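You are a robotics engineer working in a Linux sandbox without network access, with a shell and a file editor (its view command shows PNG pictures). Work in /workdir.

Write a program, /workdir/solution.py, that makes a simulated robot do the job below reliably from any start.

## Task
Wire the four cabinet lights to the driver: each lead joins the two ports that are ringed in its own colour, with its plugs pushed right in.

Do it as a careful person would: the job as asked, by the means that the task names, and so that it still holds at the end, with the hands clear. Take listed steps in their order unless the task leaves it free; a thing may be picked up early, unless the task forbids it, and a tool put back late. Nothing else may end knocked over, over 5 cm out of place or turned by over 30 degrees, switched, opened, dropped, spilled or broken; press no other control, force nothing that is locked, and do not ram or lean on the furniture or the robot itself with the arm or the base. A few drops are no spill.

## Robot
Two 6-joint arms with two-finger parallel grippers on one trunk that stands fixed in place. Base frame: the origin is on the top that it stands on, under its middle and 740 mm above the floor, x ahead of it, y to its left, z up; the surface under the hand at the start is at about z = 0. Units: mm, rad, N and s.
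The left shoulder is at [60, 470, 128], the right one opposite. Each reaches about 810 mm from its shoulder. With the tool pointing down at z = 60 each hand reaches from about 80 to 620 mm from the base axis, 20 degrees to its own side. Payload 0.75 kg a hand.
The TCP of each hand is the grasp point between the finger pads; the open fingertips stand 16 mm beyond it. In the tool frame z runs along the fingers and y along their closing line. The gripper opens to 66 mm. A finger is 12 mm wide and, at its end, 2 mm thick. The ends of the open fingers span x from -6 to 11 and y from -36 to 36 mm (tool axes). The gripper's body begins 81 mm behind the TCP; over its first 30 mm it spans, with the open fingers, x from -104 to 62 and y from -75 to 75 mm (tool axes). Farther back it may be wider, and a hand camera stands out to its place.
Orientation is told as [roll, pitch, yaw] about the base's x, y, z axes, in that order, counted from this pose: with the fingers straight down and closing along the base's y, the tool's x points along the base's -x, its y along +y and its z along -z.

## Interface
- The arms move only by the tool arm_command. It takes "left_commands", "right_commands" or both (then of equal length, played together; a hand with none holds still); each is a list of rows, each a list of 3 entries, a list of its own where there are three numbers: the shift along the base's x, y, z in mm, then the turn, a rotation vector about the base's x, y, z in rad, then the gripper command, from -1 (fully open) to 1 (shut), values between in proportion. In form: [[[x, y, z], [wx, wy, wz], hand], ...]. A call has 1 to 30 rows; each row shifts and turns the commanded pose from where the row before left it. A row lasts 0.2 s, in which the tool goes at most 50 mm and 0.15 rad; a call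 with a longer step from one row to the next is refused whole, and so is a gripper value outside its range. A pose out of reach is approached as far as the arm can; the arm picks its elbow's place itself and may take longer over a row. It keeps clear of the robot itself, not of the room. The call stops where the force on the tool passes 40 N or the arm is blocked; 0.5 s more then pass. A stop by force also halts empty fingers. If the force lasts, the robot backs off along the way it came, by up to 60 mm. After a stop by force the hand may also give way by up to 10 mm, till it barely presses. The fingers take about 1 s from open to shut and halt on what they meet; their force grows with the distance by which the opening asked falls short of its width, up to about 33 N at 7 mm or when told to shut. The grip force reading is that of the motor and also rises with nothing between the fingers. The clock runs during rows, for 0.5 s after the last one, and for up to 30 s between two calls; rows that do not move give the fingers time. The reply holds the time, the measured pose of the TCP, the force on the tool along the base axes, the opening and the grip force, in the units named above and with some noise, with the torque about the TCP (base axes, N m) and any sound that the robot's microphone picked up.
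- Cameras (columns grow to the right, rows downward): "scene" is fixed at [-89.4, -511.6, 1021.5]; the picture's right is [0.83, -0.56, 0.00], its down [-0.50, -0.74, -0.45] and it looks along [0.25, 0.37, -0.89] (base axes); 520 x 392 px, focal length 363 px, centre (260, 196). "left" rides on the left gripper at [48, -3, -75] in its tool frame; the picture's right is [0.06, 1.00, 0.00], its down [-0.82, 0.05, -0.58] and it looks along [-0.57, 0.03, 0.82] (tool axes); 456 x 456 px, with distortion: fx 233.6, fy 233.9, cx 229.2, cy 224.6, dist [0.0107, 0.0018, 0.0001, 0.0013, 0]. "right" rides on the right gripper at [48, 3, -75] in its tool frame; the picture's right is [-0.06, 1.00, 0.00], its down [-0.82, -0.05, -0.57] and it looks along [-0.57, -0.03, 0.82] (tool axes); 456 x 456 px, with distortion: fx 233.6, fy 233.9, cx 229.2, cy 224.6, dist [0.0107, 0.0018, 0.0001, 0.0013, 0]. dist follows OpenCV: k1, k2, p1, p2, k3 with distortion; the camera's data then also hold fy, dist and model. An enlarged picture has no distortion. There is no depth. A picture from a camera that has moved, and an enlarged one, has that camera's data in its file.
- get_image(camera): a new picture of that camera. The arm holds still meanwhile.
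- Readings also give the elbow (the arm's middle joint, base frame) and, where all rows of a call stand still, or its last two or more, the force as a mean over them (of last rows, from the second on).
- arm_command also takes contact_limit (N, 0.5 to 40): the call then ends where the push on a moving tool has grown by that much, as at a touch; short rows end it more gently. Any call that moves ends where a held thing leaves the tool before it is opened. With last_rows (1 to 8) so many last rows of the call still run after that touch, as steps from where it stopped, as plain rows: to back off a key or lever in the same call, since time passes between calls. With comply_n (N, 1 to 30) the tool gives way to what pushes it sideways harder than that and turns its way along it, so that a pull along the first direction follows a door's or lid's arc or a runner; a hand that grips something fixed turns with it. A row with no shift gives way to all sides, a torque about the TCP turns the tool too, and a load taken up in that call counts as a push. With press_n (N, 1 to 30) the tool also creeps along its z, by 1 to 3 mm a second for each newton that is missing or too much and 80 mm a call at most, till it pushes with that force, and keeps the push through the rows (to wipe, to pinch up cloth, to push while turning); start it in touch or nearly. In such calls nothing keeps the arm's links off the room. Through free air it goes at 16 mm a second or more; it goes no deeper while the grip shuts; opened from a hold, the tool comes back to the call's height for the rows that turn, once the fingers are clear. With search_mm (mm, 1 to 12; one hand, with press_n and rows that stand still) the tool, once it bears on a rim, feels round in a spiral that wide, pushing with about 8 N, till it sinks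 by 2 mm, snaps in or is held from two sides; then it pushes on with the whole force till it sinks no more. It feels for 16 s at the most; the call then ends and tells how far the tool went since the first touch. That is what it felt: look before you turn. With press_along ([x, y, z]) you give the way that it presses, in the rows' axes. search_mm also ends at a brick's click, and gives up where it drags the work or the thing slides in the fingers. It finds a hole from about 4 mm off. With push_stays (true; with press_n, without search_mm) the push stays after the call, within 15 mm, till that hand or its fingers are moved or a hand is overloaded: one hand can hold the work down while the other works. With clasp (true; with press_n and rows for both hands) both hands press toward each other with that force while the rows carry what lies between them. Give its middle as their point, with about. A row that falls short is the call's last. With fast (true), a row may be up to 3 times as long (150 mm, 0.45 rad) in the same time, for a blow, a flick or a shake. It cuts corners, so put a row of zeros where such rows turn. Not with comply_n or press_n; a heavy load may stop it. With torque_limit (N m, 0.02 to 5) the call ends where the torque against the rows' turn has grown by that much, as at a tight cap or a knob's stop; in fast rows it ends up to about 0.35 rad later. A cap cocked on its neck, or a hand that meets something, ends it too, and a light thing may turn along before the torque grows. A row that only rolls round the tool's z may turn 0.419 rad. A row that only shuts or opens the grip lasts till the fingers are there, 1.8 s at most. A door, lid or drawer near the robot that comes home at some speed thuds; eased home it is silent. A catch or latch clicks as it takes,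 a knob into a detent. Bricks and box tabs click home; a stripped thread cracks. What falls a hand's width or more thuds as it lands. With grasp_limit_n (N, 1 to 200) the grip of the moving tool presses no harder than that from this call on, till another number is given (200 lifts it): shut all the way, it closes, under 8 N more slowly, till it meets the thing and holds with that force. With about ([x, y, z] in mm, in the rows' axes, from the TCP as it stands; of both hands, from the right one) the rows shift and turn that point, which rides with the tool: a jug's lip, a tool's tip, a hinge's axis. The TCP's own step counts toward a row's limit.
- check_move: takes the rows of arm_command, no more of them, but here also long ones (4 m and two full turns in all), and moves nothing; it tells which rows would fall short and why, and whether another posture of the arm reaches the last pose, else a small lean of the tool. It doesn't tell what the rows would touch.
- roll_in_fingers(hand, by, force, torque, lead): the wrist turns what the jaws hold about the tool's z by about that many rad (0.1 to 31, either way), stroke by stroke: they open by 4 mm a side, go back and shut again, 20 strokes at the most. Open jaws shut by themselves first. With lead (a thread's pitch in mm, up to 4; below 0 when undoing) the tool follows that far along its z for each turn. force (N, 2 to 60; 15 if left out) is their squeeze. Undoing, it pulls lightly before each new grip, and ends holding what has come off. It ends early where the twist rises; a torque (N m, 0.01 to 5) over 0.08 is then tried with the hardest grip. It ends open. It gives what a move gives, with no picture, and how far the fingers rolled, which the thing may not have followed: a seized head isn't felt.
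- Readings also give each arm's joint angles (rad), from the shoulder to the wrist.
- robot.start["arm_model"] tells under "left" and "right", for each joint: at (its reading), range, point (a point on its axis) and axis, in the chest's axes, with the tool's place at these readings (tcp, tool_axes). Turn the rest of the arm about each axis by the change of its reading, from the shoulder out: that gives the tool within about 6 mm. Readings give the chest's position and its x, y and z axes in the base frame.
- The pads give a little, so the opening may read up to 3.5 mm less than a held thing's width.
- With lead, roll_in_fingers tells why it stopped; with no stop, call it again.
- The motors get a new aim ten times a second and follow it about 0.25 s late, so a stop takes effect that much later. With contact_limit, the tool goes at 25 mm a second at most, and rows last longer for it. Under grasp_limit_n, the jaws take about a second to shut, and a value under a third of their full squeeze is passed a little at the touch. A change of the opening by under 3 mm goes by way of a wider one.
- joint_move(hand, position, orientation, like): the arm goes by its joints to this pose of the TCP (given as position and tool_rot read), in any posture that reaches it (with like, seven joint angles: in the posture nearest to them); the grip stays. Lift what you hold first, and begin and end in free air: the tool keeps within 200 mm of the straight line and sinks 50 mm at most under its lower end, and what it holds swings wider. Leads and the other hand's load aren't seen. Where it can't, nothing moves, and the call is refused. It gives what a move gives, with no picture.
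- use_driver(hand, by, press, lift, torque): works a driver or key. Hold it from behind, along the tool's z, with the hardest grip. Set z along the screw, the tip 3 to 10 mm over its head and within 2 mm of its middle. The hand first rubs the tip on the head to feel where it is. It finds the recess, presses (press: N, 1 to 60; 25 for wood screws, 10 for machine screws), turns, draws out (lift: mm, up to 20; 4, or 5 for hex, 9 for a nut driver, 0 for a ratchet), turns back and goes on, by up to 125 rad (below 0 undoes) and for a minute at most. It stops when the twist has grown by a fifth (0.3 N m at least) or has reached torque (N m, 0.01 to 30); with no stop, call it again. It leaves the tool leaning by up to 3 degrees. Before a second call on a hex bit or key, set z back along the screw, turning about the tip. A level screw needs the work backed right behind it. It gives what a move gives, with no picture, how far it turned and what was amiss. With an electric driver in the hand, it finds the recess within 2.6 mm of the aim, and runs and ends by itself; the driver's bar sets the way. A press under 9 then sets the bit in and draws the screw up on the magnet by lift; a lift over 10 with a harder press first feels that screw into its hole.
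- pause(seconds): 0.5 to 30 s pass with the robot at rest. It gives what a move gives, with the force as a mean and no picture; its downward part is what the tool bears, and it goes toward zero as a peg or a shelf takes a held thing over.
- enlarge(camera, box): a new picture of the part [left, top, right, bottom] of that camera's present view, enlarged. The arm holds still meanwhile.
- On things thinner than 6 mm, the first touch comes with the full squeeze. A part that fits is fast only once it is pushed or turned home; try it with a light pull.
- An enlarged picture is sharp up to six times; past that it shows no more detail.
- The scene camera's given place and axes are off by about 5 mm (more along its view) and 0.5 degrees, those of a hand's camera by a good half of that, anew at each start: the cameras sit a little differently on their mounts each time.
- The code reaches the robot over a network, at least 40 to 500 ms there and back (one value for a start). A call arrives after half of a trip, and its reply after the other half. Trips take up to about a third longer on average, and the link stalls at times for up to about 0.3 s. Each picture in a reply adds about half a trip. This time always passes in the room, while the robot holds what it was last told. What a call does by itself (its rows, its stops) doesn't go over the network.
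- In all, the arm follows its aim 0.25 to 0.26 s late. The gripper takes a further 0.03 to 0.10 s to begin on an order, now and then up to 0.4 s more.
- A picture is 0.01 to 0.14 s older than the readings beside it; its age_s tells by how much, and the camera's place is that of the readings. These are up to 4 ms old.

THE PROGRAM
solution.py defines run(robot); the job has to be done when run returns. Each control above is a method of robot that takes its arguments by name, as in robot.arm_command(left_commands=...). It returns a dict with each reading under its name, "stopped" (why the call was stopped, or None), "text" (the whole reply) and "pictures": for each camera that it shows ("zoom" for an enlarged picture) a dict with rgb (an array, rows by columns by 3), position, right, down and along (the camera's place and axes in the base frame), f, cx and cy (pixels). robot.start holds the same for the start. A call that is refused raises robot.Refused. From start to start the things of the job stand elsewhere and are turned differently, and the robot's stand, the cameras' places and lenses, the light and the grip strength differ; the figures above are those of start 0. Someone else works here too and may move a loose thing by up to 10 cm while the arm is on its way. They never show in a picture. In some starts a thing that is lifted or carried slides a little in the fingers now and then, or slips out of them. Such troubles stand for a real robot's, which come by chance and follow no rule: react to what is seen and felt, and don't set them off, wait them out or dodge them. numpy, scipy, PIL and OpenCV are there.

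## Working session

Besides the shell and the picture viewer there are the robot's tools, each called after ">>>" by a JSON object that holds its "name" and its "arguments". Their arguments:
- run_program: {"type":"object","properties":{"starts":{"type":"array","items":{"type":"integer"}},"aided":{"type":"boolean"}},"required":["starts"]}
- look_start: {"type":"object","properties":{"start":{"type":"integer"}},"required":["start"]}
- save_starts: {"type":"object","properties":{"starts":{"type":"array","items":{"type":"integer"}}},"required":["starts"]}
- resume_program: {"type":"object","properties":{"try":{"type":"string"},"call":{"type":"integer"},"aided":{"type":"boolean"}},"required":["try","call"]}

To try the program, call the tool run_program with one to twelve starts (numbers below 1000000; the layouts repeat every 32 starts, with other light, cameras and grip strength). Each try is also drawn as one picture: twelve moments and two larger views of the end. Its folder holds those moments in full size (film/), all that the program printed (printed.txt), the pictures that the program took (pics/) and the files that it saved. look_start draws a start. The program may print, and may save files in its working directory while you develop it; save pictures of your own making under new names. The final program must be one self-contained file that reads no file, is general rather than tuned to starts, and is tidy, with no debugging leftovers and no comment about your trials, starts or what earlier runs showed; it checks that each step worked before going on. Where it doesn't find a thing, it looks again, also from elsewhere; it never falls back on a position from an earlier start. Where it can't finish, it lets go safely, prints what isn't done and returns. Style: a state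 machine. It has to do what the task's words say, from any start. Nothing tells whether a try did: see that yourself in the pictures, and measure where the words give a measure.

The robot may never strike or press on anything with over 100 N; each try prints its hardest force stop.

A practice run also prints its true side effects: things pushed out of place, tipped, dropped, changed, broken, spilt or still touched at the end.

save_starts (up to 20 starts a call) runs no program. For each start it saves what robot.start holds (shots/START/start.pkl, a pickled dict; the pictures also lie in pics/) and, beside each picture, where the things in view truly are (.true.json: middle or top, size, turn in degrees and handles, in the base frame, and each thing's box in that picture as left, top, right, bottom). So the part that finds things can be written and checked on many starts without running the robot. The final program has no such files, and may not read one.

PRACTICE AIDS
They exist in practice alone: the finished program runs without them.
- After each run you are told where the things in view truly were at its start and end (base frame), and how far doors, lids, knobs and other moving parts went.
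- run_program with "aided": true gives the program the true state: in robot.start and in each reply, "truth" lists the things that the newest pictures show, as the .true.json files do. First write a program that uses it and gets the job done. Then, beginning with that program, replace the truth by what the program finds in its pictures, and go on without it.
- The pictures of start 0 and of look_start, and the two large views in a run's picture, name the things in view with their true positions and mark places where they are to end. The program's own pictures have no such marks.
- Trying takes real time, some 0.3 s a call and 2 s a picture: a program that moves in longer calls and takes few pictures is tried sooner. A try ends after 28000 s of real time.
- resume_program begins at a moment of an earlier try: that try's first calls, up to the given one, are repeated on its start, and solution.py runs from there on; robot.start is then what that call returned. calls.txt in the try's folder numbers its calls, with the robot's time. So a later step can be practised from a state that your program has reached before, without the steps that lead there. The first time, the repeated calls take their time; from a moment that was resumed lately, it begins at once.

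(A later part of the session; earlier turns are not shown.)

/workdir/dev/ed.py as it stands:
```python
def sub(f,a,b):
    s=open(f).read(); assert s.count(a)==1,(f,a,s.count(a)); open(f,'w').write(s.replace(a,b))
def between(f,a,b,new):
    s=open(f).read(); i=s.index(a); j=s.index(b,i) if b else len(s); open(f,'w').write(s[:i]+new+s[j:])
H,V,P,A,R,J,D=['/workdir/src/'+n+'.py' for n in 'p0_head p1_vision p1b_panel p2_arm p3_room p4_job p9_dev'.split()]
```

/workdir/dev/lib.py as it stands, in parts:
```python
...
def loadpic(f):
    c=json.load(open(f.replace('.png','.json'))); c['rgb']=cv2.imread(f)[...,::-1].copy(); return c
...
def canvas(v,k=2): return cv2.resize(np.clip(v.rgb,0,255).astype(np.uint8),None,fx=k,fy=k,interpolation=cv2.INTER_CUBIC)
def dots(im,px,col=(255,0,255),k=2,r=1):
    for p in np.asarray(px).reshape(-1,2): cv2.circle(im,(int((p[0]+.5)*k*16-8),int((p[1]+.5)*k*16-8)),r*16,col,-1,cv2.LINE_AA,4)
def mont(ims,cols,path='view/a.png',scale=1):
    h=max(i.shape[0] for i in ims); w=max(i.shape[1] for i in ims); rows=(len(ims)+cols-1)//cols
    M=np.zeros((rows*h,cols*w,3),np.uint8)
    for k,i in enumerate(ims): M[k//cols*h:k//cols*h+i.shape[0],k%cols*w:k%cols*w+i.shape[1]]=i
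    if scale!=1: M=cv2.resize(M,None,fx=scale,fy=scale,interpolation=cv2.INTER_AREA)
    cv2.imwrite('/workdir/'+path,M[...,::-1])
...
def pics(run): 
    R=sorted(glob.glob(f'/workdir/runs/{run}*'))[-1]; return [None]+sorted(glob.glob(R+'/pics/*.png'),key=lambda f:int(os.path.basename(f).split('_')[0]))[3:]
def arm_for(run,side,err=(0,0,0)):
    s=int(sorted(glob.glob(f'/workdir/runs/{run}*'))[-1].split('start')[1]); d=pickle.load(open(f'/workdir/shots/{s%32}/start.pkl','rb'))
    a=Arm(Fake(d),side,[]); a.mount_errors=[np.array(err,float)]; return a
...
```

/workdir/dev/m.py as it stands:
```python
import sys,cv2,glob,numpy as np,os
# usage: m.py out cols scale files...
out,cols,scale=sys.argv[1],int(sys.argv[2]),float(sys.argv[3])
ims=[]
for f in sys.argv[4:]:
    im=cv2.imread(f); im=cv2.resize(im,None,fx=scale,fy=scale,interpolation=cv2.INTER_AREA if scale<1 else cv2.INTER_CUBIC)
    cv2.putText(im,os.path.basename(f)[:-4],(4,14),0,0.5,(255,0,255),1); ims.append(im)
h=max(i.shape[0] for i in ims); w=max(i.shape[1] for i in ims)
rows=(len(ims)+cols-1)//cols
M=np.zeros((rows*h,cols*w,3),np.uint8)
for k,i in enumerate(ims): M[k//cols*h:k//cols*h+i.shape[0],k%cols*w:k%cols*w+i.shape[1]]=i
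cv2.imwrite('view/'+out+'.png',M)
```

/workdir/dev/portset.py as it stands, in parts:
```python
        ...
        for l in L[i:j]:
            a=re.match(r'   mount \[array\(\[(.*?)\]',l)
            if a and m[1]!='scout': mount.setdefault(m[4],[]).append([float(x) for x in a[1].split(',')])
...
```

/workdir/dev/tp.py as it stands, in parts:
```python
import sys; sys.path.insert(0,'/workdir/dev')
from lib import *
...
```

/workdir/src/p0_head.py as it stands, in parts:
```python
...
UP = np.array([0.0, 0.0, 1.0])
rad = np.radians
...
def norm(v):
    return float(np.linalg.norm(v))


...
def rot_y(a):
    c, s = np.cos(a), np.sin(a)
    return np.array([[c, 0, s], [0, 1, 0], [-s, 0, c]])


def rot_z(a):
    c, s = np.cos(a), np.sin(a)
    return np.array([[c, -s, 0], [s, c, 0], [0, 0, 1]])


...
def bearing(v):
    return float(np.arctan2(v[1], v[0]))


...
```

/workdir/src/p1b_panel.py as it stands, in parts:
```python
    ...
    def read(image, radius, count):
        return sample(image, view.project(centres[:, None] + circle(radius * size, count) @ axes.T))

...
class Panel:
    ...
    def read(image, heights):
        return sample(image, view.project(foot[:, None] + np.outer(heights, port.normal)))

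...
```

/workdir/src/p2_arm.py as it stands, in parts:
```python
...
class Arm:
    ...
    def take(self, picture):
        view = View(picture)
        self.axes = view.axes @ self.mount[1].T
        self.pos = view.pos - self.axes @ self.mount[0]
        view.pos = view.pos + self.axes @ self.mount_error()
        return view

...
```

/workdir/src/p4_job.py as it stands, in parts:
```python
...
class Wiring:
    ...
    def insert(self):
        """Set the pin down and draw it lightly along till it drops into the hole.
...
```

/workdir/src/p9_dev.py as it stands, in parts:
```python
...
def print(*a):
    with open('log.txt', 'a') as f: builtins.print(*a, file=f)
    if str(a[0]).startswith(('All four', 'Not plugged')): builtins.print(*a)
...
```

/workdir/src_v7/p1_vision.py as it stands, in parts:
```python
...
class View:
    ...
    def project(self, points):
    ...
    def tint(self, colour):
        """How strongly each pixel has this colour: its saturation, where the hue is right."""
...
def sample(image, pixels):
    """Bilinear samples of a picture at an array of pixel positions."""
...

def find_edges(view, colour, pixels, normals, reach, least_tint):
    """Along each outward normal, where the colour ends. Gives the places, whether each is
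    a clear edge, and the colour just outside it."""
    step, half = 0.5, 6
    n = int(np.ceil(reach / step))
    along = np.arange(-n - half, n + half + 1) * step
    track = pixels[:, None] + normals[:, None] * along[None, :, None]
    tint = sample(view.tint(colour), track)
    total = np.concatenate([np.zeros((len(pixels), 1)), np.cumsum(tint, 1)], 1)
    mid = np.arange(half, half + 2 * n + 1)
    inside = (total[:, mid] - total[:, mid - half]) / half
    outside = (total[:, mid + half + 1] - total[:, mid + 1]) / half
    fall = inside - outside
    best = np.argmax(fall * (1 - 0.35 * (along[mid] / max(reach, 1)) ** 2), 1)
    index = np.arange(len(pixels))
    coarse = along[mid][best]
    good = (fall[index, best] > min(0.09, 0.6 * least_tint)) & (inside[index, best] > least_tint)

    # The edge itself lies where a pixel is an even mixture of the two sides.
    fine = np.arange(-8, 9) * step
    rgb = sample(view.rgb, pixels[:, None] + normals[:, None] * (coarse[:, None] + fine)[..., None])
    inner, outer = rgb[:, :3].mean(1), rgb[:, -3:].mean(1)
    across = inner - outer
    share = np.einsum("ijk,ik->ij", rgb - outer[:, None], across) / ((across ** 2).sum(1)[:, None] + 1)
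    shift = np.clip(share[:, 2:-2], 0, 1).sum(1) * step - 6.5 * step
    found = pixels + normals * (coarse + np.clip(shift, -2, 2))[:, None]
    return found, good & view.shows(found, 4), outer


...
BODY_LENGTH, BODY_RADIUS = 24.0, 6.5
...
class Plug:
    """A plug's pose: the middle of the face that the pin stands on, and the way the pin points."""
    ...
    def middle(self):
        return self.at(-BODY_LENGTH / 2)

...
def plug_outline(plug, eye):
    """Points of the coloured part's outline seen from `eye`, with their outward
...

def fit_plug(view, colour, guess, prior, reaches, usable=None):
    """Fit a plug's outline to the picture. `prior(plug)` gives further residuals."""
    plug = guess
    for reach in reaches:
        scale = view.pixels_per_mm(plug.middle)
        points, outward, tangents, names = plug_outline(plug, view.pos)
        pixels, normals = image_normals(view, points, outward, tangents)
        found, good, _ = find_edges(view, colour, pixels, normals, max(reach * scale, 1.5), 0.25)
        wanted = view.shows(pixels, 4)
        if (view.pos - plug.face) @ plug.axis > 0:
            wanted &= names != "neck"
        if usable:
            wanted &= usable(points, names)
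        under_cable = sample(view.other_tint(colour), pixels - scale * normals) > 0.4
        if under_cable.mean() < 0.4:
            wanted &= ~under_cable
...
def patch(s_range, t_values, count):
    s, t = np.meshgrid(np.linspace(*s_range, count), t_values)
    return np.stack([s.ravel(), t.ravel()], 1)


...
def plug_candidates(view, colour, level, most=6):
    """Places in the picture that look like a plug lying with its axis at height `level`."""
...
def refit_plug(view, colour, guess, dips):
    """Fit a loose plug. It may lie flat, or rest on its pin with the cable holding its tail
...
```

View /workdir/view/a.png

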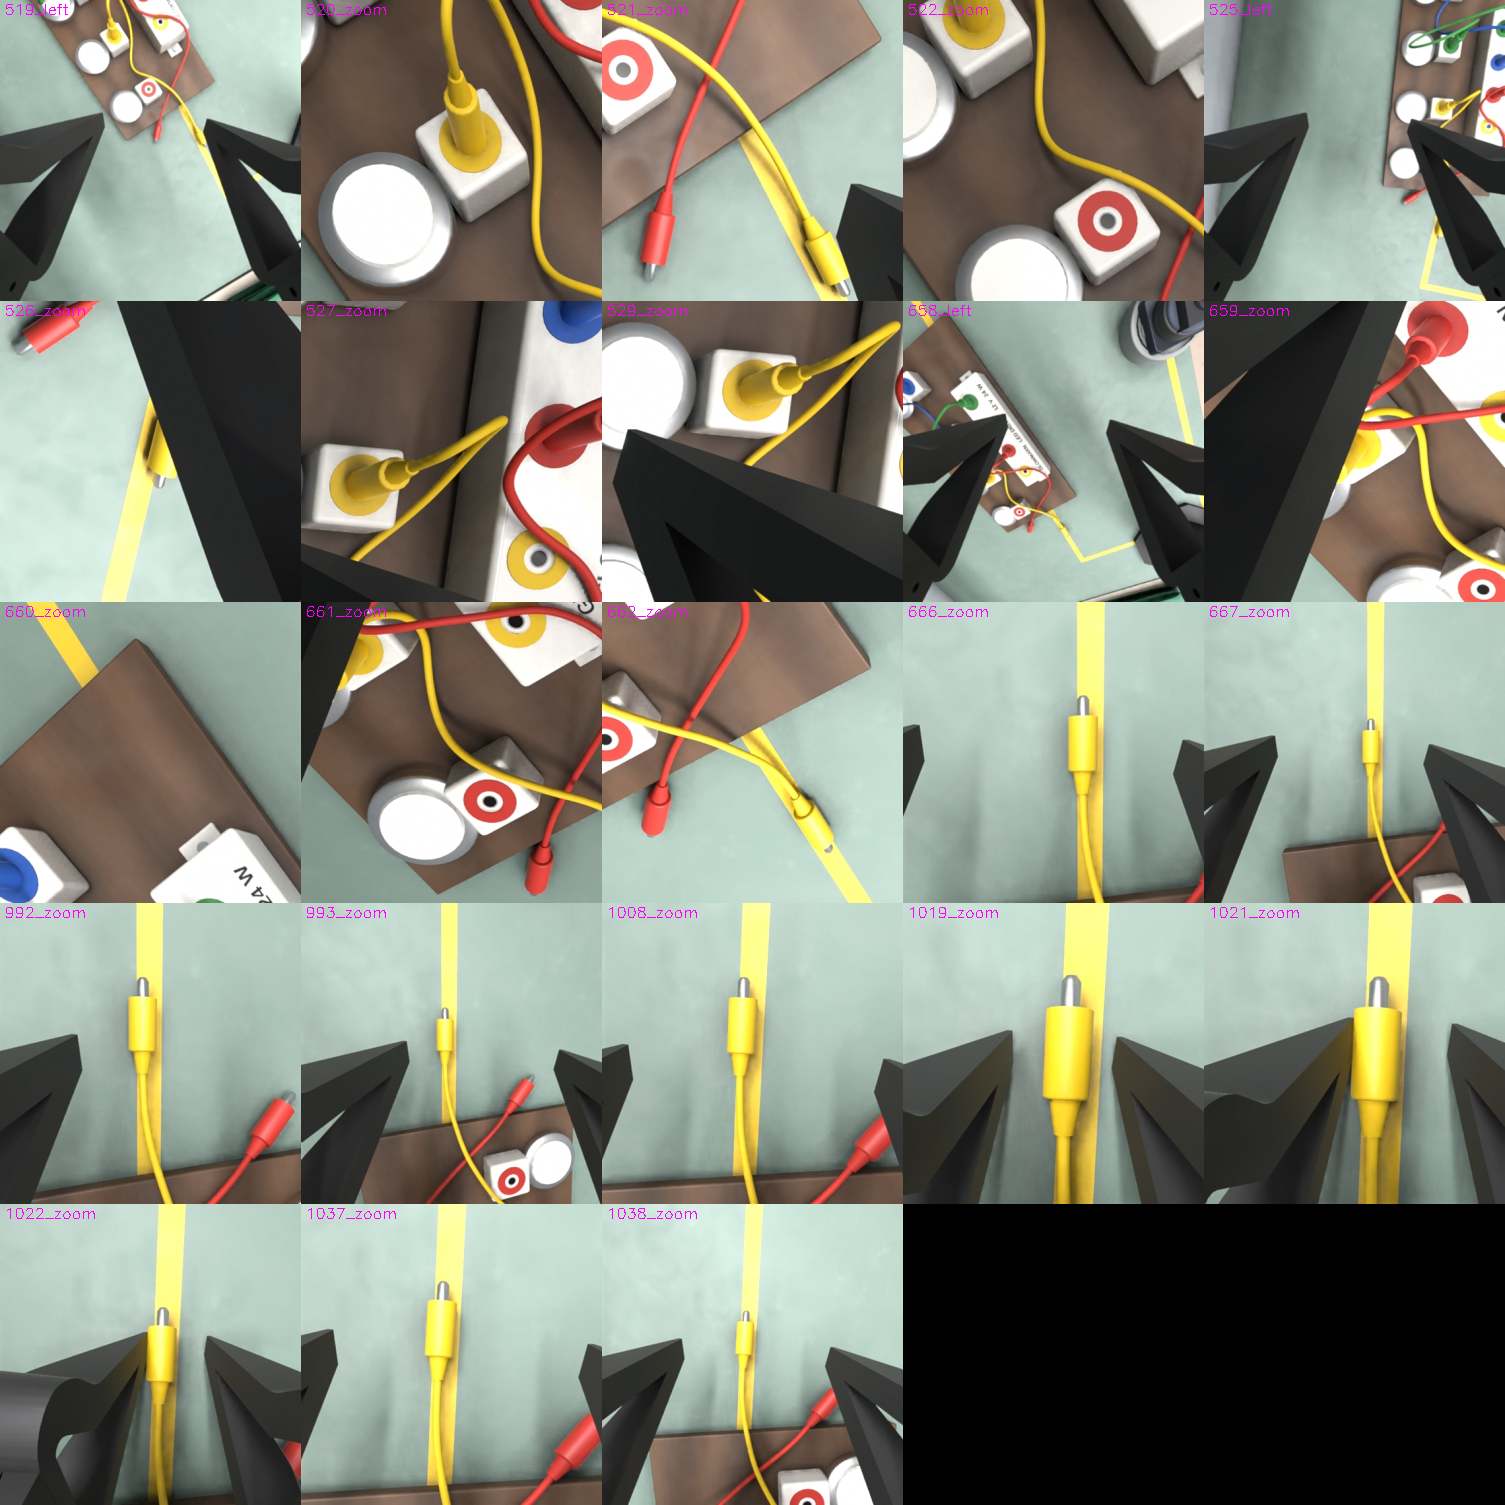

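```bash
cd /workdir; cat > dev/t45.py <<'EOF'
import sys; sys.path.insert(0,'/workdir/dev')
from lib import *
R='/workdir/runs/034_start242/pics/'
a=arm_for('034_start242','left',[0,0,0])
import re
m=re.findall(r'mount \[array\(\[(.*?)\]',open('/workdir/runs/034_start242/printed.txt').read()); print(m[:4])
a.mount_errors=[np.array([float(x) for x in m[0].split(',')])]
ims=[]
for k in (521,662,666,667,992,993,1008,1019,1021,1022,1037,1038):
    v=a.take(loadpic(R+'%d_zoom.png'%k)); im=canvas(v,1)
    out=[]
    for g in plug_candidates(v,'yellow',3.0,4):
        p=refit_plug(v,'yellow',g,rad([0,20]))
        out.append('%s b%.0f s%.2f -> %s b%.0f d%.0f q%.2f m%.2f'%(g.face.round(),np.degrees(bearing(g.axis)),g.quality,p.face.round(),np.degrees(bearing(p.axis)),np.degrees(p.dip),p.quality,p.misfit))
        dots(im,v.project(plug_outline(p,v.pos)[0]),[(255,0,255),(0,0,255),(255,0,0),(0,0,0)][len(out)-1],1)
    print(k,*out,sep='\n    ')
    ims+= [im, np.repeat((v.tint('yellow')*255).astype(np.uint8)[...,None],3,2)]
mont(ims,6,scale=0.62)
EOF
python3 dev/t45.py
```

```text
['-0.4, -2.8, -0.9', '-0.4, -2.8, -0.9', '-0.2, -2.9, -1.2', '-0.2, -2.9, -1.2']
521
    [310. 220.   3.] b-80 s0.52 -> [317. 224.  23.] b-87 d1 q0.43 m0.25
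    [302. 308.   3.] b90 s0.45 -> [303. 308.   4.] b92 d6 q0.60 m0.21
    [300. 274.   3.] b-120 s0.42 -> [305. 273.  -9.] b-105 d34 q0.26 m0.30
    [300. 254.   3.] b120 s0.34 -> [319. 260.  33.] b90 d-2 q0.32 m0.20
662
    [284. 232.   3.] b-90 s0.57 -> [303. 270. -49.] b-82 d17 q0.38 m0.29
    [282. 302.   3.] b90 s0.47 -> [284. 318.  -6.] b91 d2 q0.66 m0.14
    [284. 290.   3.] b90 s0.44 -> [297. 328. -42.] b98 d-3 q0.42 m0.34
    [282. 314.   3.] b90 s0.39 -> [284. 318.  -6.] b90 d5 q0.69 m0.16
666
    [292. 320.   3.] b100 s0.62 -> [290. 320.  30.] b93 d1 q0.50 m0.16
    [298. 238.   3.] b-90 s0.44 -> [302. 232. -17.] b-87 d-0 q0.27 m0.23
    [292. 308.   3.] b100 s0.43 -> [291. 307.  31.] b93 d-0 q0.22 m0.28
    [298. 284.   3.] b90 s0.39 -> [300. 278. -19.] b92 d7 q0.27 m0.19
667
    [300. 234.   3.] b-90 s0.62 -> [302. 228. -17.] b-87 d6 q0.33 m0.25
    [292. 320.   3.] b100 s0.61 -> [291. 320.  29.] b93 d1 q0.56 m0.16
    [302. 284.   3.] b-60 s0.42 -> [301. 274. -19.] b-81 d29 q0.45 m0.26
    [298. 280.   3.] b90 s0.38 -> [301. 274. -20.] b92 d10 q0.37 m0.18
992
    [290. 322.   3.] b100 s0.63 -> [289. 321.  27.] b93 d1 q0.52 m0.15
    [298. 236.   3.] b-90 s0.62 -> [302. 229. -19.] b-87 d1 q0.37 m0.22
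    [292. 306.   3.] b100 s0.45 -> [334. 100.   3.] b102 d-1 q0.00 m0.50
    [296. 248.   3.] b-90 s0.40 -> [301. 247. -19.] b-87 d-0 q0.27 m0.22
993
    [298. 236.   3.] b-90 s0.61 -> [301. 231. -17.] b-86 d6 q0.57 m0.26
    [290. 322.   3.] b100 s0.61 -> [289. 320.  28.] b93 d1 q0.56 m0.15
    [292. 310.   3.] b100 s0.45 -> [289. 314.  17.] b102 d-1 q0.32 m0.35
    [354. 162.   3.] b100 s0.37 -> [334. 239.   3.] b143 d0 q0.00 m0.50
1008
    [300. 232.   3.] b-90 s0.65 -> [302. 225. -12.] b-87 d-1 q0.32 m0.22
    [294. 318.   3.] b90 s0.55 -> [293. 319. -14.] b92 d5 q0.61 m0.13
    [294. 306.   3.] b100 s0.46 -> [294. 310.  12.] b106 d33 q0.26 m0.35
    [300. 274.   3.] b90 s0.39 -> [300. 268. -15.] b93 d3 q0.33 m0.18
1019
    [296. 326.   3.] b90 s0.62 -> [296. 326.   1.] b93 d2 q0.96 m0.09
    [296. 314.   3.] b100 s0.49 -> [296. 314.  19.] b94 d-1 q0.23 m0.27
    [302. 290.   3.] b90 s0.43 -> [310. 151.   1.] b93 d8 q0.00 m0.50
    [308. 280.   3.] b-60 s0.41 -> [304. 267. -11.] b-87 d-5 q0.24 m0.19
1021
    [298. 326.   3.] b90 s0.57 -> [298. 325.  12.] b93 d5 q0.48 m0.17
    [298. 314.   3.] b100 s0.48 -> [299. 313.  13.] b93 d10 q0.23 m0.29
    [300. 302.   3.] b100 s0.43 -> [302. 299.  -9.] b94 d-2 q0.31 m0.21
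    [298. 261.   3.] b-110 s0.40 -> [311. 282.   8.] b-87 d2 q0.00 m0.50
1022
    [304. 240.   3.] b-90 s0.57 -> [306. 235.  -8.] b-86 d-2 q0.31 m0.18
    [298. 326.   3.] b90 s0.56 -> [298. 325.  11.] b93 d3 q0.53 m0.16
    [298. 314.   3.] b100 s0.48 -> [299. 312.  10.] b93 d14 q0.23 m0.29
    [300. 302.   3.] b100 s0.40 -> [302. 293. -12.] b93 d8 q0.33 m0.20
1037
    [300. 232.   3.] b-90 s0.66 -> [301. 227. -12.] b-87 d-2 q0.32 m0.21
    [294. 320.   3.] b90 s0.54 -> [296. 318.  25.] b92 d4 q0.48 m0.17
    [294. 308.   3.] b100 s0.49 -> [295. 309.  14.] b102 d-1 q0.28 m0.35
    [300. 274.   3.] b90 s0.40 -> [299. 264. -14.] b93 d3 q0.32 m0.18
1038
    [300. 232.   3.] b-90 s0.62 -> [301. 232. -10.] b-88 d1 q0.47 m0.19
    [294. 320.   3.] b90 s0.51 -> [296. 317.  24.] b92 d6 q0.57 m0.17
    [294. 308.   3.] b100 s0.46 -> [295. 310.  16.] b102 d-1 q0.29 m0.36
    [304. 274.   3.] b-60 s0.38 -> [300. 279.  11.] b-76 d44 q0.23 m0.42
```

View /workdir/view/a.png

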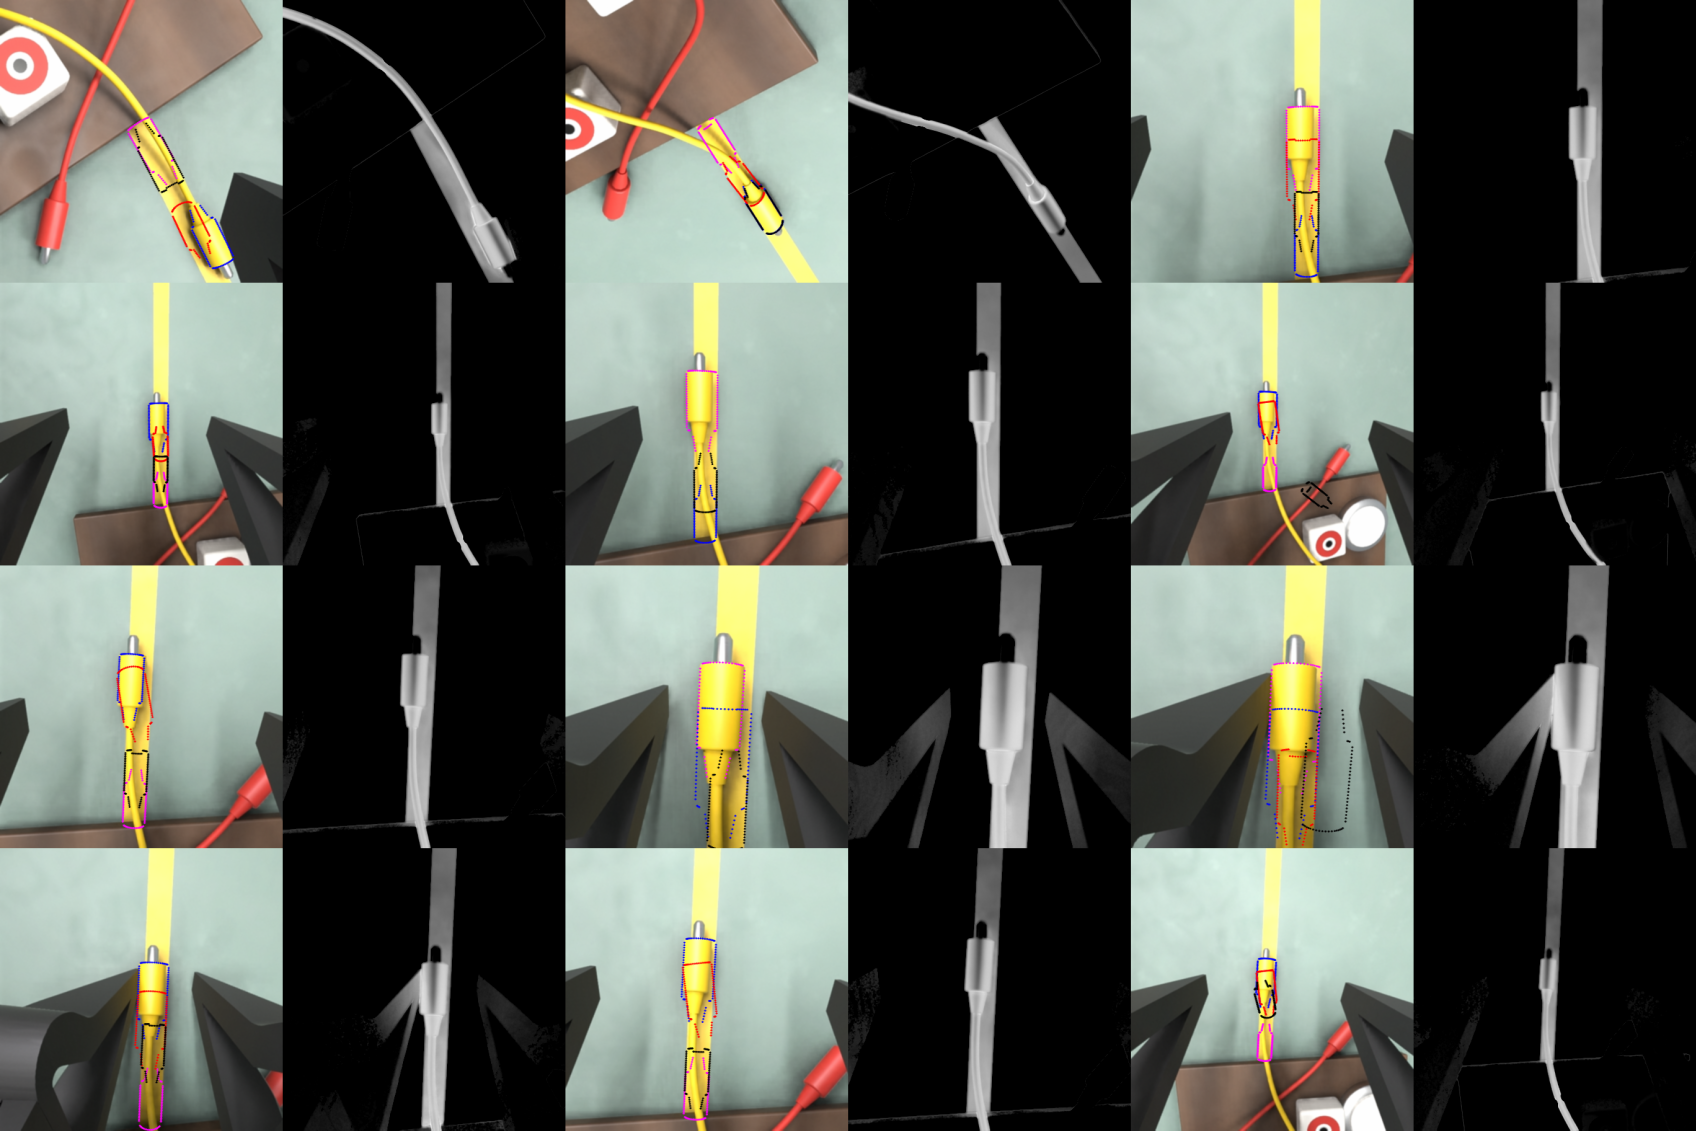

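```bash
cd /workdir; python3 - <<'EOF'
import sys; sys.path.insert(0,'/workdir/dev')
from lib import *
import re
# pictures of 'examine 0' lines: pic counter counts wide pictures twice
for run in ('034_start239','034_start250'):
    P=pics(run)[1:]; idx={}; n=0
    for f in P:
        n+=1 if 'zoom' in f else 2; idx[n]=f
    L=[l for l in open('/workdir/runs/%s/printed.txt'%run) if 'examine 0' in l]
    fs=[idx[int(re.search(r'pic(\d+)',l)[1])] for l in L]
    print(run,[os.path.basename(f) for f in fs])
    globals().setdefault('ALL',[]).extend(fs)
os.system('python3 /workdir/dev/m.py a 4 0.9 '+' '.join(ALL))
EOF
```

```text
034_start239 ['607_zoom.png', '675_zoom.png', '682_zoom.png', '688_zoom.png', '693_zoom.png', '722_zoom.png']
034_start250 ['496_zoom.png', '605_zoom.png']
```

View /workdir/view/a.png

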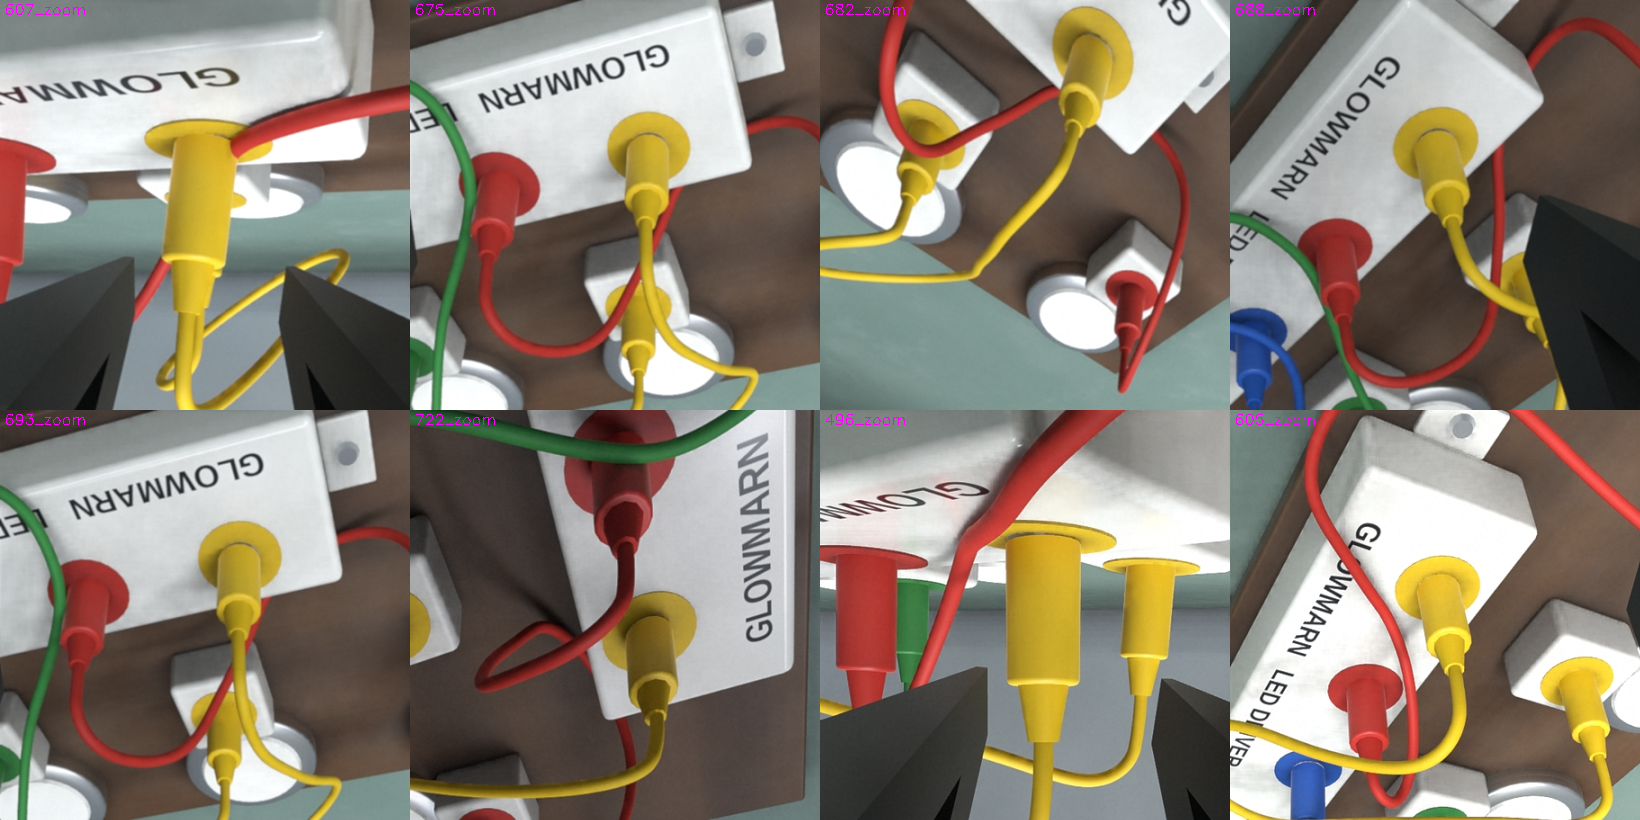

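```bash
cd /workdir; for r in 029 030 031; do echo $r; cat runs/${r}_start26/printed.txt | grep -v "^      push" | cut -c1-170 | tail -12; done; sed -n 383,398p runs/034_start239/printed.txt | cut -c1-150; sed -n 322,353p runs/034_start250/printed.txt | cut -c1-150
```

```text
029
before [259.9 -33.2  78.2] [0. 0. 0.] F 5.4 [([250.0, -41.0, 62.0], 1, [40.0, 83.0])] []
push 1 [259.9 -33.8  71.2] [-0.3  0.2  0.1] F 3.5 [([250.0, -41.0, 54.0], 1, [32.0, 76.0])] ['snap']
push 2 [260.3 -34.   71. ] [-0.6  0.5  0.1] F 4.6 [([250.0, -42.0, 54.0], 0, [32.0, 76.0])] ['snap']
loose [260.6 -33.6  69.8] [-0.4  0.2  0.1] F 2.9 [([250.0, -42.0, 54.0], 0, [33.0, 76.0])] ['snap']
shut [260.5 -33.3  69.3] [-0.4  0.1  0.1] F 2.1 [([250.0, -42.0, 54.0], 0, [32.0, 76.0])] ['snap']
push 3 [260.5 -33.5  69.3] [-0.7  0.1 -0.6] F 3.4 [([250.0, -42.0, 54.0], 1, [32.0, 76.0])] ['snap']
open [262.  -33.4  69.7] [-0.7  0.1 -0.2] F 2.4 [([250.0, -42.0, 54.0], 1, [32.0, 76.0])] ['snap']
030
before [259.3 -35.8  71.6] [0. 0. 0.] F 2.7 [([249.0, -45.0, 55.0], 11, [32.0, 78.0])] []
push 1 [259.6 -36.1  71.6] [-0.3  0.2  0.1] F 3.9 [([249.0, -45.0, 55.0], 11, [32.0, 78.0])] []
push 2 [259.8 -36.3  71.6] [-0.7  0.3  0.1] F 3.5 [([249.0, -45.0, 55.0], 11, [32.0, 78.0])] []
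loose [260.4 -34.9  69.5] [-0.2  0.   0.2] F 0.8 [([250.0, -43.0, 55.0], 3, [33.0, 78.0])] []
shut [260.2 -34.6  69.5] [-0.   0.2  0.3] F 0.2 [([250.0, -43.0, 55.0], 3, [33.0, 77.0])] []
push 3 [260.4 -34.8  69.4] [-0.3  0.5  0.5] F -0.1 [([250.0, -43.0, 55.0], 3, [33.0, 77.0])] []
open [260.3 -33.9  69.4] [-0.3  0.7  0.5] F 0.6 [([251.0, -43.0, 55.0], 2, [33.0, 77.0])] []
031
    port [252.5  61.9  37.1] q0.54 off along 0.3 across 0.8 h -0.9 az 160 held [16.   0.3 18.1] ang 33.8 ahead 8.0 q0.96
    port [252.8  62.1  37.3] q0.44 off along -3.0 across 0.0 h -3.7 az 160 held [16.1  0.4 18.2] ang 33.8 ahead 8.1 q0.78
== push t819 pic173 left yellow 0
      from [250.5  62.8  66.7]
      push [250.8  62.8  64.7] F 9.4 q5 0.83
      push [250.9  63.   63.9] F 9.8 q5 0.84
      push [250.6  63.   63.3] F 13.4 q5 0.84
      l t824 n1 [250.7  62.8  60.8] F [-2.3  5.7 12.4] gap 11.6 q5 0.83 ['heard: snap']
      push [250.7  62.8  60.8] F 12.4 q5 0.83
      push [250.7  62.9  60.7] F 16.4 q5 0.83
      push [250.8  62.7  59.6] F 19.1 q5 0.83
      relax [250.8  62.8  59.6] F 8.9
    SEATED yellow off along -3.6 across -0.0 h -10.7
== release t828 pic173 left yellow 0
      opened [249.6  63.9  54.3] F 2.7 23.6
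    examine 0 pic174 q0.46 0.00 
    port [268.6  19.4  48.4] q0.44 off along 2.3 across 0.4 h -2.6 az 150 held [17.8  0.3 19.9] ang 24.5 ahead 10.5 q0.85
    port [273.4  17.7  47.5] q0.39 off along 5.8 across 1.4 h -1.8 az 150 held [17.7  0.4 19.7] ang 24.5 ahead 10.3 q0.85
    port [274.   17.4  47.4] q0.39 off along 0.9 across 1.6 h -3.3 az 150 held [17.5  0.3 18.8] ang 24.4 ahead 9.8 q0.78
== push t597 pic156 left yellow 0
      from [262.4  21.4  76.8]
      push [263.2  20.7  76.6] F 9.9 q5 0.88
      push [263.6  20.6  76.5] F 11.4 q5 0.88
      push [263.5  20.5  76.5] F 8.6 q5 0.88
      push [263.6  20.6  76.4] F 12.5 q5 0.88
      push [263.7  20.8  76.3] F 15.1 q5 0.88
      push [263.7  20.9  76.3] F 15.4 q5 0.88
      push [263.7  20.9  76.2] F 17.2 q5 0.88
      push [263.5  20.9  75.6] F 18.4 q5 0.88
      push [263.6  20.9  75.5] F 22.7 q5 0.88
      relax [264.   20.3  75.3] F 3.3
      from [262.4  21.4  76.8]
      push [264.   20.6  75.5] F 11.8 q5 0.88
      push [263.9  20.7  75.5] F 10.4 q5 0.89
      push [264.   20.8  75.2] F 11.3 q5 0.89
      push [264.   20.8  75.3] F 13.9 q5 0.89
      push [264.   21.   75.2] F 14.2 q5 0.89
      push [264.   20.9  75.3] F 15.1 q5 0.89
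      push [264.   20.9  75.3] F 19.5 q5 0.89
      push [263.9  21.1  75.1] F 19.3 q5 0.89
      l t617 n1 [261.8  22.2  71.4] F [ 4.7 -3.8 20.5] gap 11.5 q5 0.87 ['heard: snap']
      push [261.8  22.2  71.4] F 20.5 q5 0.87
      push [261.3  22.   71.1] F 29.6 q5 0.88
      relax [261.2  22.1  70.6] F -0.6
    SEATED yellow off along 3.0 across 1.7 h -9.5
== release t619 pic156 left yellow 0
      opened [264.6  23.   70.4] F 2.3 23.4
    examine 0 pic157 None None 
```

```bash
cd /workdir; grep -A9 -E "^== regrip" runs/034*/printed.txt runs/032*/printed.txt | grep -E "regrip|examine" | cut -d/ -f2- | sed 's/printed.txt//' | awk '/regrip/{printf "\n%s %s %s: ",$1,$6,$7} /examine/{printf "%s ",$6}'; echo; for f in runs/034*/printed.txt; do awk -v f=$f '/^== /{s=$2} /examine/&&s=="release"{printf "%s:%s ",$2,$5} END{print f}' $f; done
```

```text
034_start235/:== yellow 0: 0.21 0.47 0.67 0.98 
034_start235/:== red 4: 0.00 0.00 0.00 0.00 
034_start241/:== blue 7: 0.11 0.00 0.00 0.22 
034_start243/:== blue 2: 0.30 0.21 0.22 0.18 
034_start243/:== red 4: 0.12 0.00 0.00 0.00 
034_start244/:== yellow 0: 1.85 2.22 2.32 2.25 
034_start250/:== red 4: 0.27 0.00 0.00 0.24 
032_start101/:== blue 2: 0.16 0.16 0.15 0.08 
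032_start101/:== green 6: 1.73 1.85 1.74 2.00 
032_start101/:== green 6: 0.95 0.00 1.49 1.49 
032_start105/:== green 6: 0.16 0.16 0.23 0.42 
032_start106/:== green 6: 0.00 0.10 0.24 0.46 
032_start110/:== blue 7: 0.10 0.00 0.00 0.00 
032_start111/:== green 6: 0.60 0.55 0.51 0.49 
032_start97/:== blue 7: 0.09 0.00 0.00 0.00 
032_start98/:== green 6: 0.00 0.09 0.00 0.26 
032_start99/:== red 4: 0.11 0.00 0.00 0.00 
032_start99/:== green 6: 2.24 2.24 2.24 0.00 
1:0.00 5:0.00 2:0.00 6:0.00 3:0.00 7:0.00 0:0.00 4:0.00 runs/034_start224/printed.txt
1:0.00 5:0.00 2:0.00 6:0.00 3:0.00 7:0.00 0:None 4:None runs/034_start228/printed.txt
1:0.00 5:0.00 2:0.00 6:0.00 3:0.00 7:0.00 0:None 4:None 0:0.00 4:0.00 runs/034_start235/printed.txt
1:0.00 5:0.00 2:0.05 6:0.00 3:0.00 7:None 0:0.00 4:0.02 runs/034_start238/printed.txt
1:0.00 5:0.00 2:0.00 6:0.00 3:0.00 7:0.01 0:0.00 4:None runs/034_start239/printed.txt
1:0.00 5:0.08 2:0.00 6:0.00 3:0.00 7:0.00 0:None 4:0.00 runs/034_start240/printed.txt
1:0.00 5:0.01 2:0.00 6:0.00 3:0.00 7:0.14 7:0.00 0:0.00 4:0.00 runs/034_start241/printed.txt
1:0.00 5:0.00 2:0.00 6:0.00 3:0.00 7:0.00 runs/034_start242/printed.txt
1:0.00 5:0.00 2:0.21 2:0.19 6:0.00 3:0.00 7:0.00 0:0.04 4:0.13 4:0.00 runs/034_start243/printed.txt
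1:0.00 5:0.00 2:0.00 6:0.00 3:0.00 7:0.10 0:1.42 0:0.08 4:0.11 runs/034_start244/printed.txt
1:0.00 5:0.00 2:0.00 6:0.00 3:0.00 7:0.00 0:0.11 4:0.00 runs/034_start245/printed.txt
1:0.00 5:0.00 2:0.00 6:None 3:0.00 7:0.00 0:None 4:0.16 4:0.01 runs/034_start250/printed.txt
```

```bash
cd /workdir; cat dev/againset.py | head -30; cat > dev/t46.py <<'EOF'
import sys; sys.path.insert(0,'/workdir/dev')
from lib import *
import copy
R='/workdir/runs/034_start242/pics/'
a=arm_for('034_start242','left',[-0.3,-2.85,-1.0])
def vivid(view,colour,guess,k):
    v=copy.copy(view); t=view.tint(colour)
    pts=guess.face+patch((-22,-2),(-5,-3,0,3,5),6)@np.stack([guess.axis,np.cross(UP,guess.axis)])
    top=np.percentile(sample(t,view.project(pts)),85)
    v._tints=dict(view._tints); v._tints[colour]=np.clip((t-k*top)/(top*(1-k)),0,1).astype(np.float32)*0.85
    return v
def refit2(view,colour,guess,dips,k):
    def prior(plug):
        return [(plug.middle[2] - guess.middle[2]) / 12.0, plug.dip / (0.3 if plug.dip > 0 else 0.06)]
    axes = [rot_z(bearing(guess.axis)) @ rot_y(dip)[:, 0] for dip in dips]
    v=vivid(view,colour,guess,k)
    return min((fit_plug(view,colour,fit_plug(v, colour, Plug(guess.middle + axis * BODY_LENGTH / 2, axis), prior, (3.0, 2.0, 1.0)),prior,(0.5,0.4))
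                for axis in axes), key=lambda fit: fit.misfit)
for n in (521,662,666,667,992,993,1008,1019,1021,1022,1037,1038):
    v=a.take(loadpic(R+'%d_zoom.png'%n))
    gs=[g for g in plug_candidates(v,'yellow',3.0,4) if g.face[1]>300][:1]
    for g in gs:
        print(n,' | '.join('%s b%.0f d%.0f q%.2f m%.2f'%(p.face.round(),np.degrees(bearing(p.axis)),np.degrees(p.dip),p.quality,p.misfit) for p in [refit2(v,'yellow',g,rad([0]),k) for k in (0.6,0.7,0.8)]))
EOF
python3 dev/t46.py
```

```text
# collect (run, pic number, colour, side, plug as seen) for every 'again' and 'spot' line
import re,glob,pickle,sys,json,numpy as np
out=[]
for R in sorted(glob.glob('/workdir/runs/%s_*'%sys.argv[1]),key=lambda r:int(r.split('start')[1])):
    L=open(R+'/printed.txt').read().split('\n'); P=[None]+sorted(glob.glob(R+'/pics/*.png'))[3:]
    heads=[(i,re.match(r'== (\w+) t(\d+) pic(\d+) (\w+) (\w+) (\w+)',l)) for i,l in enumerate(L) if l.startswith('== ')]
    for (i,m),(j,m2) in zip(heads,heads[1:]):
        if m[1] not in('approach','grasp'): continue
        ag=[re.match(r'   again Plug\(\[(.*?)\] brg (-?\d+) dip (-?\d+) q([\d.]+)',l) for l in L[i:j]]; ag=[a for a in ag if a]
        n=int(m2[3])-int(m[3])-sum(l.startswith('   grip') for l in L[i:j])
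        if n!=len(ag): continue
        for k,a in enumerate(ag):
            out.append(dict(run=R.split('/')[-1],pic=int(m[3])+k+1,f=P[int(m[3])+k+1],colour=m[5],side=m[4],state=m[1],k=k,face=[float(x) for x in a[1].split()],brg=float(a[2]),dip=float(a[3]),q=float(a[4])))
pickle.dump(out,open('/workdir/dev/again_%s.pkl'%sys.argv[1],'wb')); print(len(out))
521 [303. 308.   3.] b92 d7 q0.63 m0.20 | [303. 308.   3.] b92 d7 q0.63 m0.20 | [304. 308.   6.] b91 d5 q0.62 m0.20
662 [284. 318.  -6.] b90 d6 q0.69 m0.15 | [284. 318.  -6.] b89 d6 q0.69 m0.15 | [284. 318.  -6.] b90 d5 q0.67 m0.15
666 [290. 320.  30.] b93 d1 q0.52 m0.15 | [293. 322.  -8.] b93 d-7 q0.59 m0.16 | [293. 322. -13.] b92 d4 q0.60 m0.14
667 [291. 320.  29.] b93 d1 q0.56 m0.16 | [293. 323. -16.] b93 d-4 q0.62 m0.18 | [293. 322. -19.] b92 d7 q0.68 m0.16
992 [289. 321.  27.] b93 d1 q0.52 m0.15 | [292. 324. -16.] b92 d5 q0.70 m0.14 | [292. 324. -16.] b92 d5 q0.70 m0.14
993 [289. 321.  27.] b93 d-0 q0.62 m0.15 | [289. 321.  25.] b93 d3 q0.57 m0.14 | [290. 321.  19.] b92 d3 q0.61 m0.15
1008 [292. 320. -14.] b92 d4 q0.61 m0.13 | [292. 320. -14.] b92 d4 q0.61 m0.13 | [292. 320. -14.] b92 d4 q0.61 m0.13
1019 [296. 326.   1.] b93 d1 q0.96 m0.09 | [296. 326.   1.] b93 d1 q0.96 m0.09 | [296. 327.  -2.] b93 d3 q0.71 m0.11
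1021 [297. 326.  -2.] b93 d6 q0.63 m0.13 | [297. 326.  -2.] b93 d6 q0.63 m0.12 | [297. 326.  -2.] b93 d7 q0.61 m0.12
1022 [297. 326.  -5.] b94 d7 q0.68 m0.14 | [297. 326.  -6.] b94 d7 q0.65 m0.14 | [297. 326.  -7.] b94 d8 q0.62 m0.15
1037 [293. 321. -13.] b91 d8 q0.57 m0.15 | [293. 321. -13.] b91 d7 q0.60 m0.14 | [293. 321. -13.] b91 d7 q0.59 m0.14
1038 [295. 319.   9.] b91 d3 q0.61 m0.20 | [295. 320.   2.] b90 d-1 q0.88 m0.16 | [293. 321. -12.] b92 d10 q0.72 m0.18
```

```bash
cd /workdir; cp -r src src_v8; cat > dev/e9.py <<'EOF'
from ed import *
sub(V,'''def find_edges(view, colour, pixels, normals, reach, least_tint):
    """Along each outward normal, where the colour ends. Gives the places, whether each is
    a clear edge, and the colour just outside it."""''','''def find_edges(view, colour, pixels, normals, reach, least_tint, by_shade=False):
    """Along each outward normal, where the colour ends or, `by_shade`, changes its shade.
    Gives the places, whether each is a clear edge, and the colour just outside it."""''')
sub(V,'''    fall = inside - outside
''','''    fall = inside - outside
    if by_shade:
        rgb = sample(view.rgb, track)
        change = np.linalg.norm(rgb[:, mid - 3] - rgb[:, mid + 3], axis=-1)
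        fall = 0.2 * np.tanh(change / 40) * (inside > least_tint)
''')
sub(V,'def fit_plug(view, colour, guess, prior, reaches, usable=None):','def fit_plug(view, colour, guess, prior, reaches, usable=None, by_shade=False):')
sub(V,'max(reach * scale, 1.5), 0.25)','max(reach * scale, 1.5), 0.25, by_shade)')
EOF
PYTHONPATH=dev python3 dev/e9.py; cat > dev/t46.py <<'EOF'
import sys; sys.path.insert(0,'/workdir/dev')
from lib import *
R='/workdir/runs/034_start242/pics/'
a=arm_for('034_start242','left',[-0.3,-2.85,-1.0])
def refit2(view,colour,guess,dips,reaches):
    def prior(plug):
        return [(plug.middle[2] - guess.middle[2]) / 12.0, plug.dip / (0.3 if plug.dip > 0 else 0.06)]
    axes = [rot_z(bearing(guess.axis)) @ rot_y(dip)[:, 0] for dip in dips]
    return min((fit_plug(view, colour, Plug(guess.middle + axis * BODY_LENGTH / 2, axis), prior, reaches,None,True)
                for axis in axes), key=lambda fit: fit.misfit)
f=lambda p:'%s b%.0f d%.0f q%.2f m%.2f'%(p.face.round(),np.degrees(bearing(p.axis)),np.degrees(p.dip),p.quality,p.misfit)
ims=[]
for n in (521,662,666,667,992,993,1008,1019,1021,1022,1037,1038):
    v=a.take(loadpic(R+'%d_zoom.png'%n)); im=canvas(v,1)
    for g in plug_candidates(v,'yellow',3.0,4):
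        ps=[refit2(v,'yellow',g,rad([0,20]),k) for k in ((3,2,1,.6),(2,1.5,1,.6),(1.5,1.5,1,1,.6))]
        if g.face[1]>316 or max(p.quality for p in ps)>0.55: print(n,g.face.round(),' | '.join(map(f,ps)))
        if ps[0].quality>0.55: dots(im,v.project(plug_outline(ps[0],v.pos)[0]),(255,0,255),1)
    ims.append(im)
mont(ims,4,scale=0.9)
EOF
python3 dev/t46.py
```

```text
521 [302. 308.   3.] [305. 308.   9.] b91 d4 q0.90 m0.15 | [305. 308.   9.] b91 d4 q0.90 m0.15 | [305. 308.   9.] b91 d4 q0.90 m0.15
662 [284. 232.   3.] [303. 270. -49.] b-82 d18 q0.56 m0.26 | [304. 273. -53.] b-82 d17 q0.53 m0.25 | [305. 275. -56.] b-82 d17 q0.61 m0.24
662 [284. 290.   3.] [291. 311. -26.] b93 d21 q0.56 m0.24 | [290. 311. -25.] b99 d7 q0.69 m0.26 | [290. 309. -23.] b94 d20 q0.66 m0.23
662 [282. 314.   3.] [284. 318.  -6.] b89 d7 q0.88 m0.11 | [285. 318.  -6.] b89 d9 q0.82 m0.12 | [284. 318.  -6.] b89 d7 q0.92 m0.11
666 [292. 320.   3.] [290. 320.  30.] b93 d1 q0.63 m0.13 | [290. 320.  30.] b93 d1 q0.63 m0.13 | [292. 321.   1.] b93 d3 q0.73 m0.10
667 [292. 320.   3.] [291. 320.  29.] b93 d1 q0.67 m0.14 | [291. 320.  29.] b93 d1 q0.67 m0.14 | [291. 320.  29.] b93 d1 q0.67 m0.13
992 [290. 322.   3.] [289. 321.  27.] b93 d1 q0.61 m0.13 | [289. 321.  27.] b93 d1 q0.61 m0.13 | [289. 321.  27.] b93 d1 q0.61 m0.13
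993 [290. 322.   3.] [289. 320.  26.] b93 d6 q0.76 m0.13 | [289. 320.  27.] b93 d6 q0.75 m0.13 | [289. 320.  27.] b93 d2 q0.67 m0.13
1008 [294. 318.   3.] [292. 319. -15.] b93 d7 q0.67 m0.11 | [292. 319. -15.] b93 d7 q0.67 m0.11 | [292. 319. -16.] b92 d7 q0.65 m0.11
1019 [296. 326.   3.] [296. 326.   1.] b93 d0 q0.91 m0.11 | [296. 327.  -3.] b93 d3 q0.72 m0.10 | [296. 327.  -3.] b93 d3 q0.72 m0.10
1019 [302. 290.   3.] [303. 288. -15.] b92 d13 q0.58 m0.11 | [303. 288. -15.] b92 d13 q0.58 m0.11 | [303. 288. -15.] b92 d13 q0.58 m0.11
1021 [298. 326.   3.] [298. 326.   1.] b93 d4 q0.90 m0.13 | [297. 326.  -4.] b93 d9 q0.71 m0.11 | [298. 326.   1.] b93 d4 q0.90 m0.13
1022 [298. 326.   3.] [297. 326.  -8.] b94 d8 q0.71 m0.12 | [297. 326.  -9.] b94 d8 q0.69 m0.12 | [297. 326.  -9.] b95 d9 q0.67 m0.12
1037 [294. 320.   3.] [293. 321. -13.] b92 d8 q0.60 m0.13 | [293. 321. -13.] b92 d8 q0.60 m0.13 | [293. 321. -13.] b92 d8 q0.60 m0.13
1038 [300. 232.   3.] [301. 231. -11.] b-88 d-0 q0.67 m0.19 | [301. 231. -11.] b-88 d0 q0.69 m0.19 | [301. 231. -13.] b-88 d8 q0.63 m0.20
1038 [294. 320.   3.] [293. 321. -16.] b92 d12 q0.73 m0.17 | [293. 321. -15.] b92 d12 q0.72 m0.15 | [293. 321. -17.] b92 d12 q0.73 m0.17
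```

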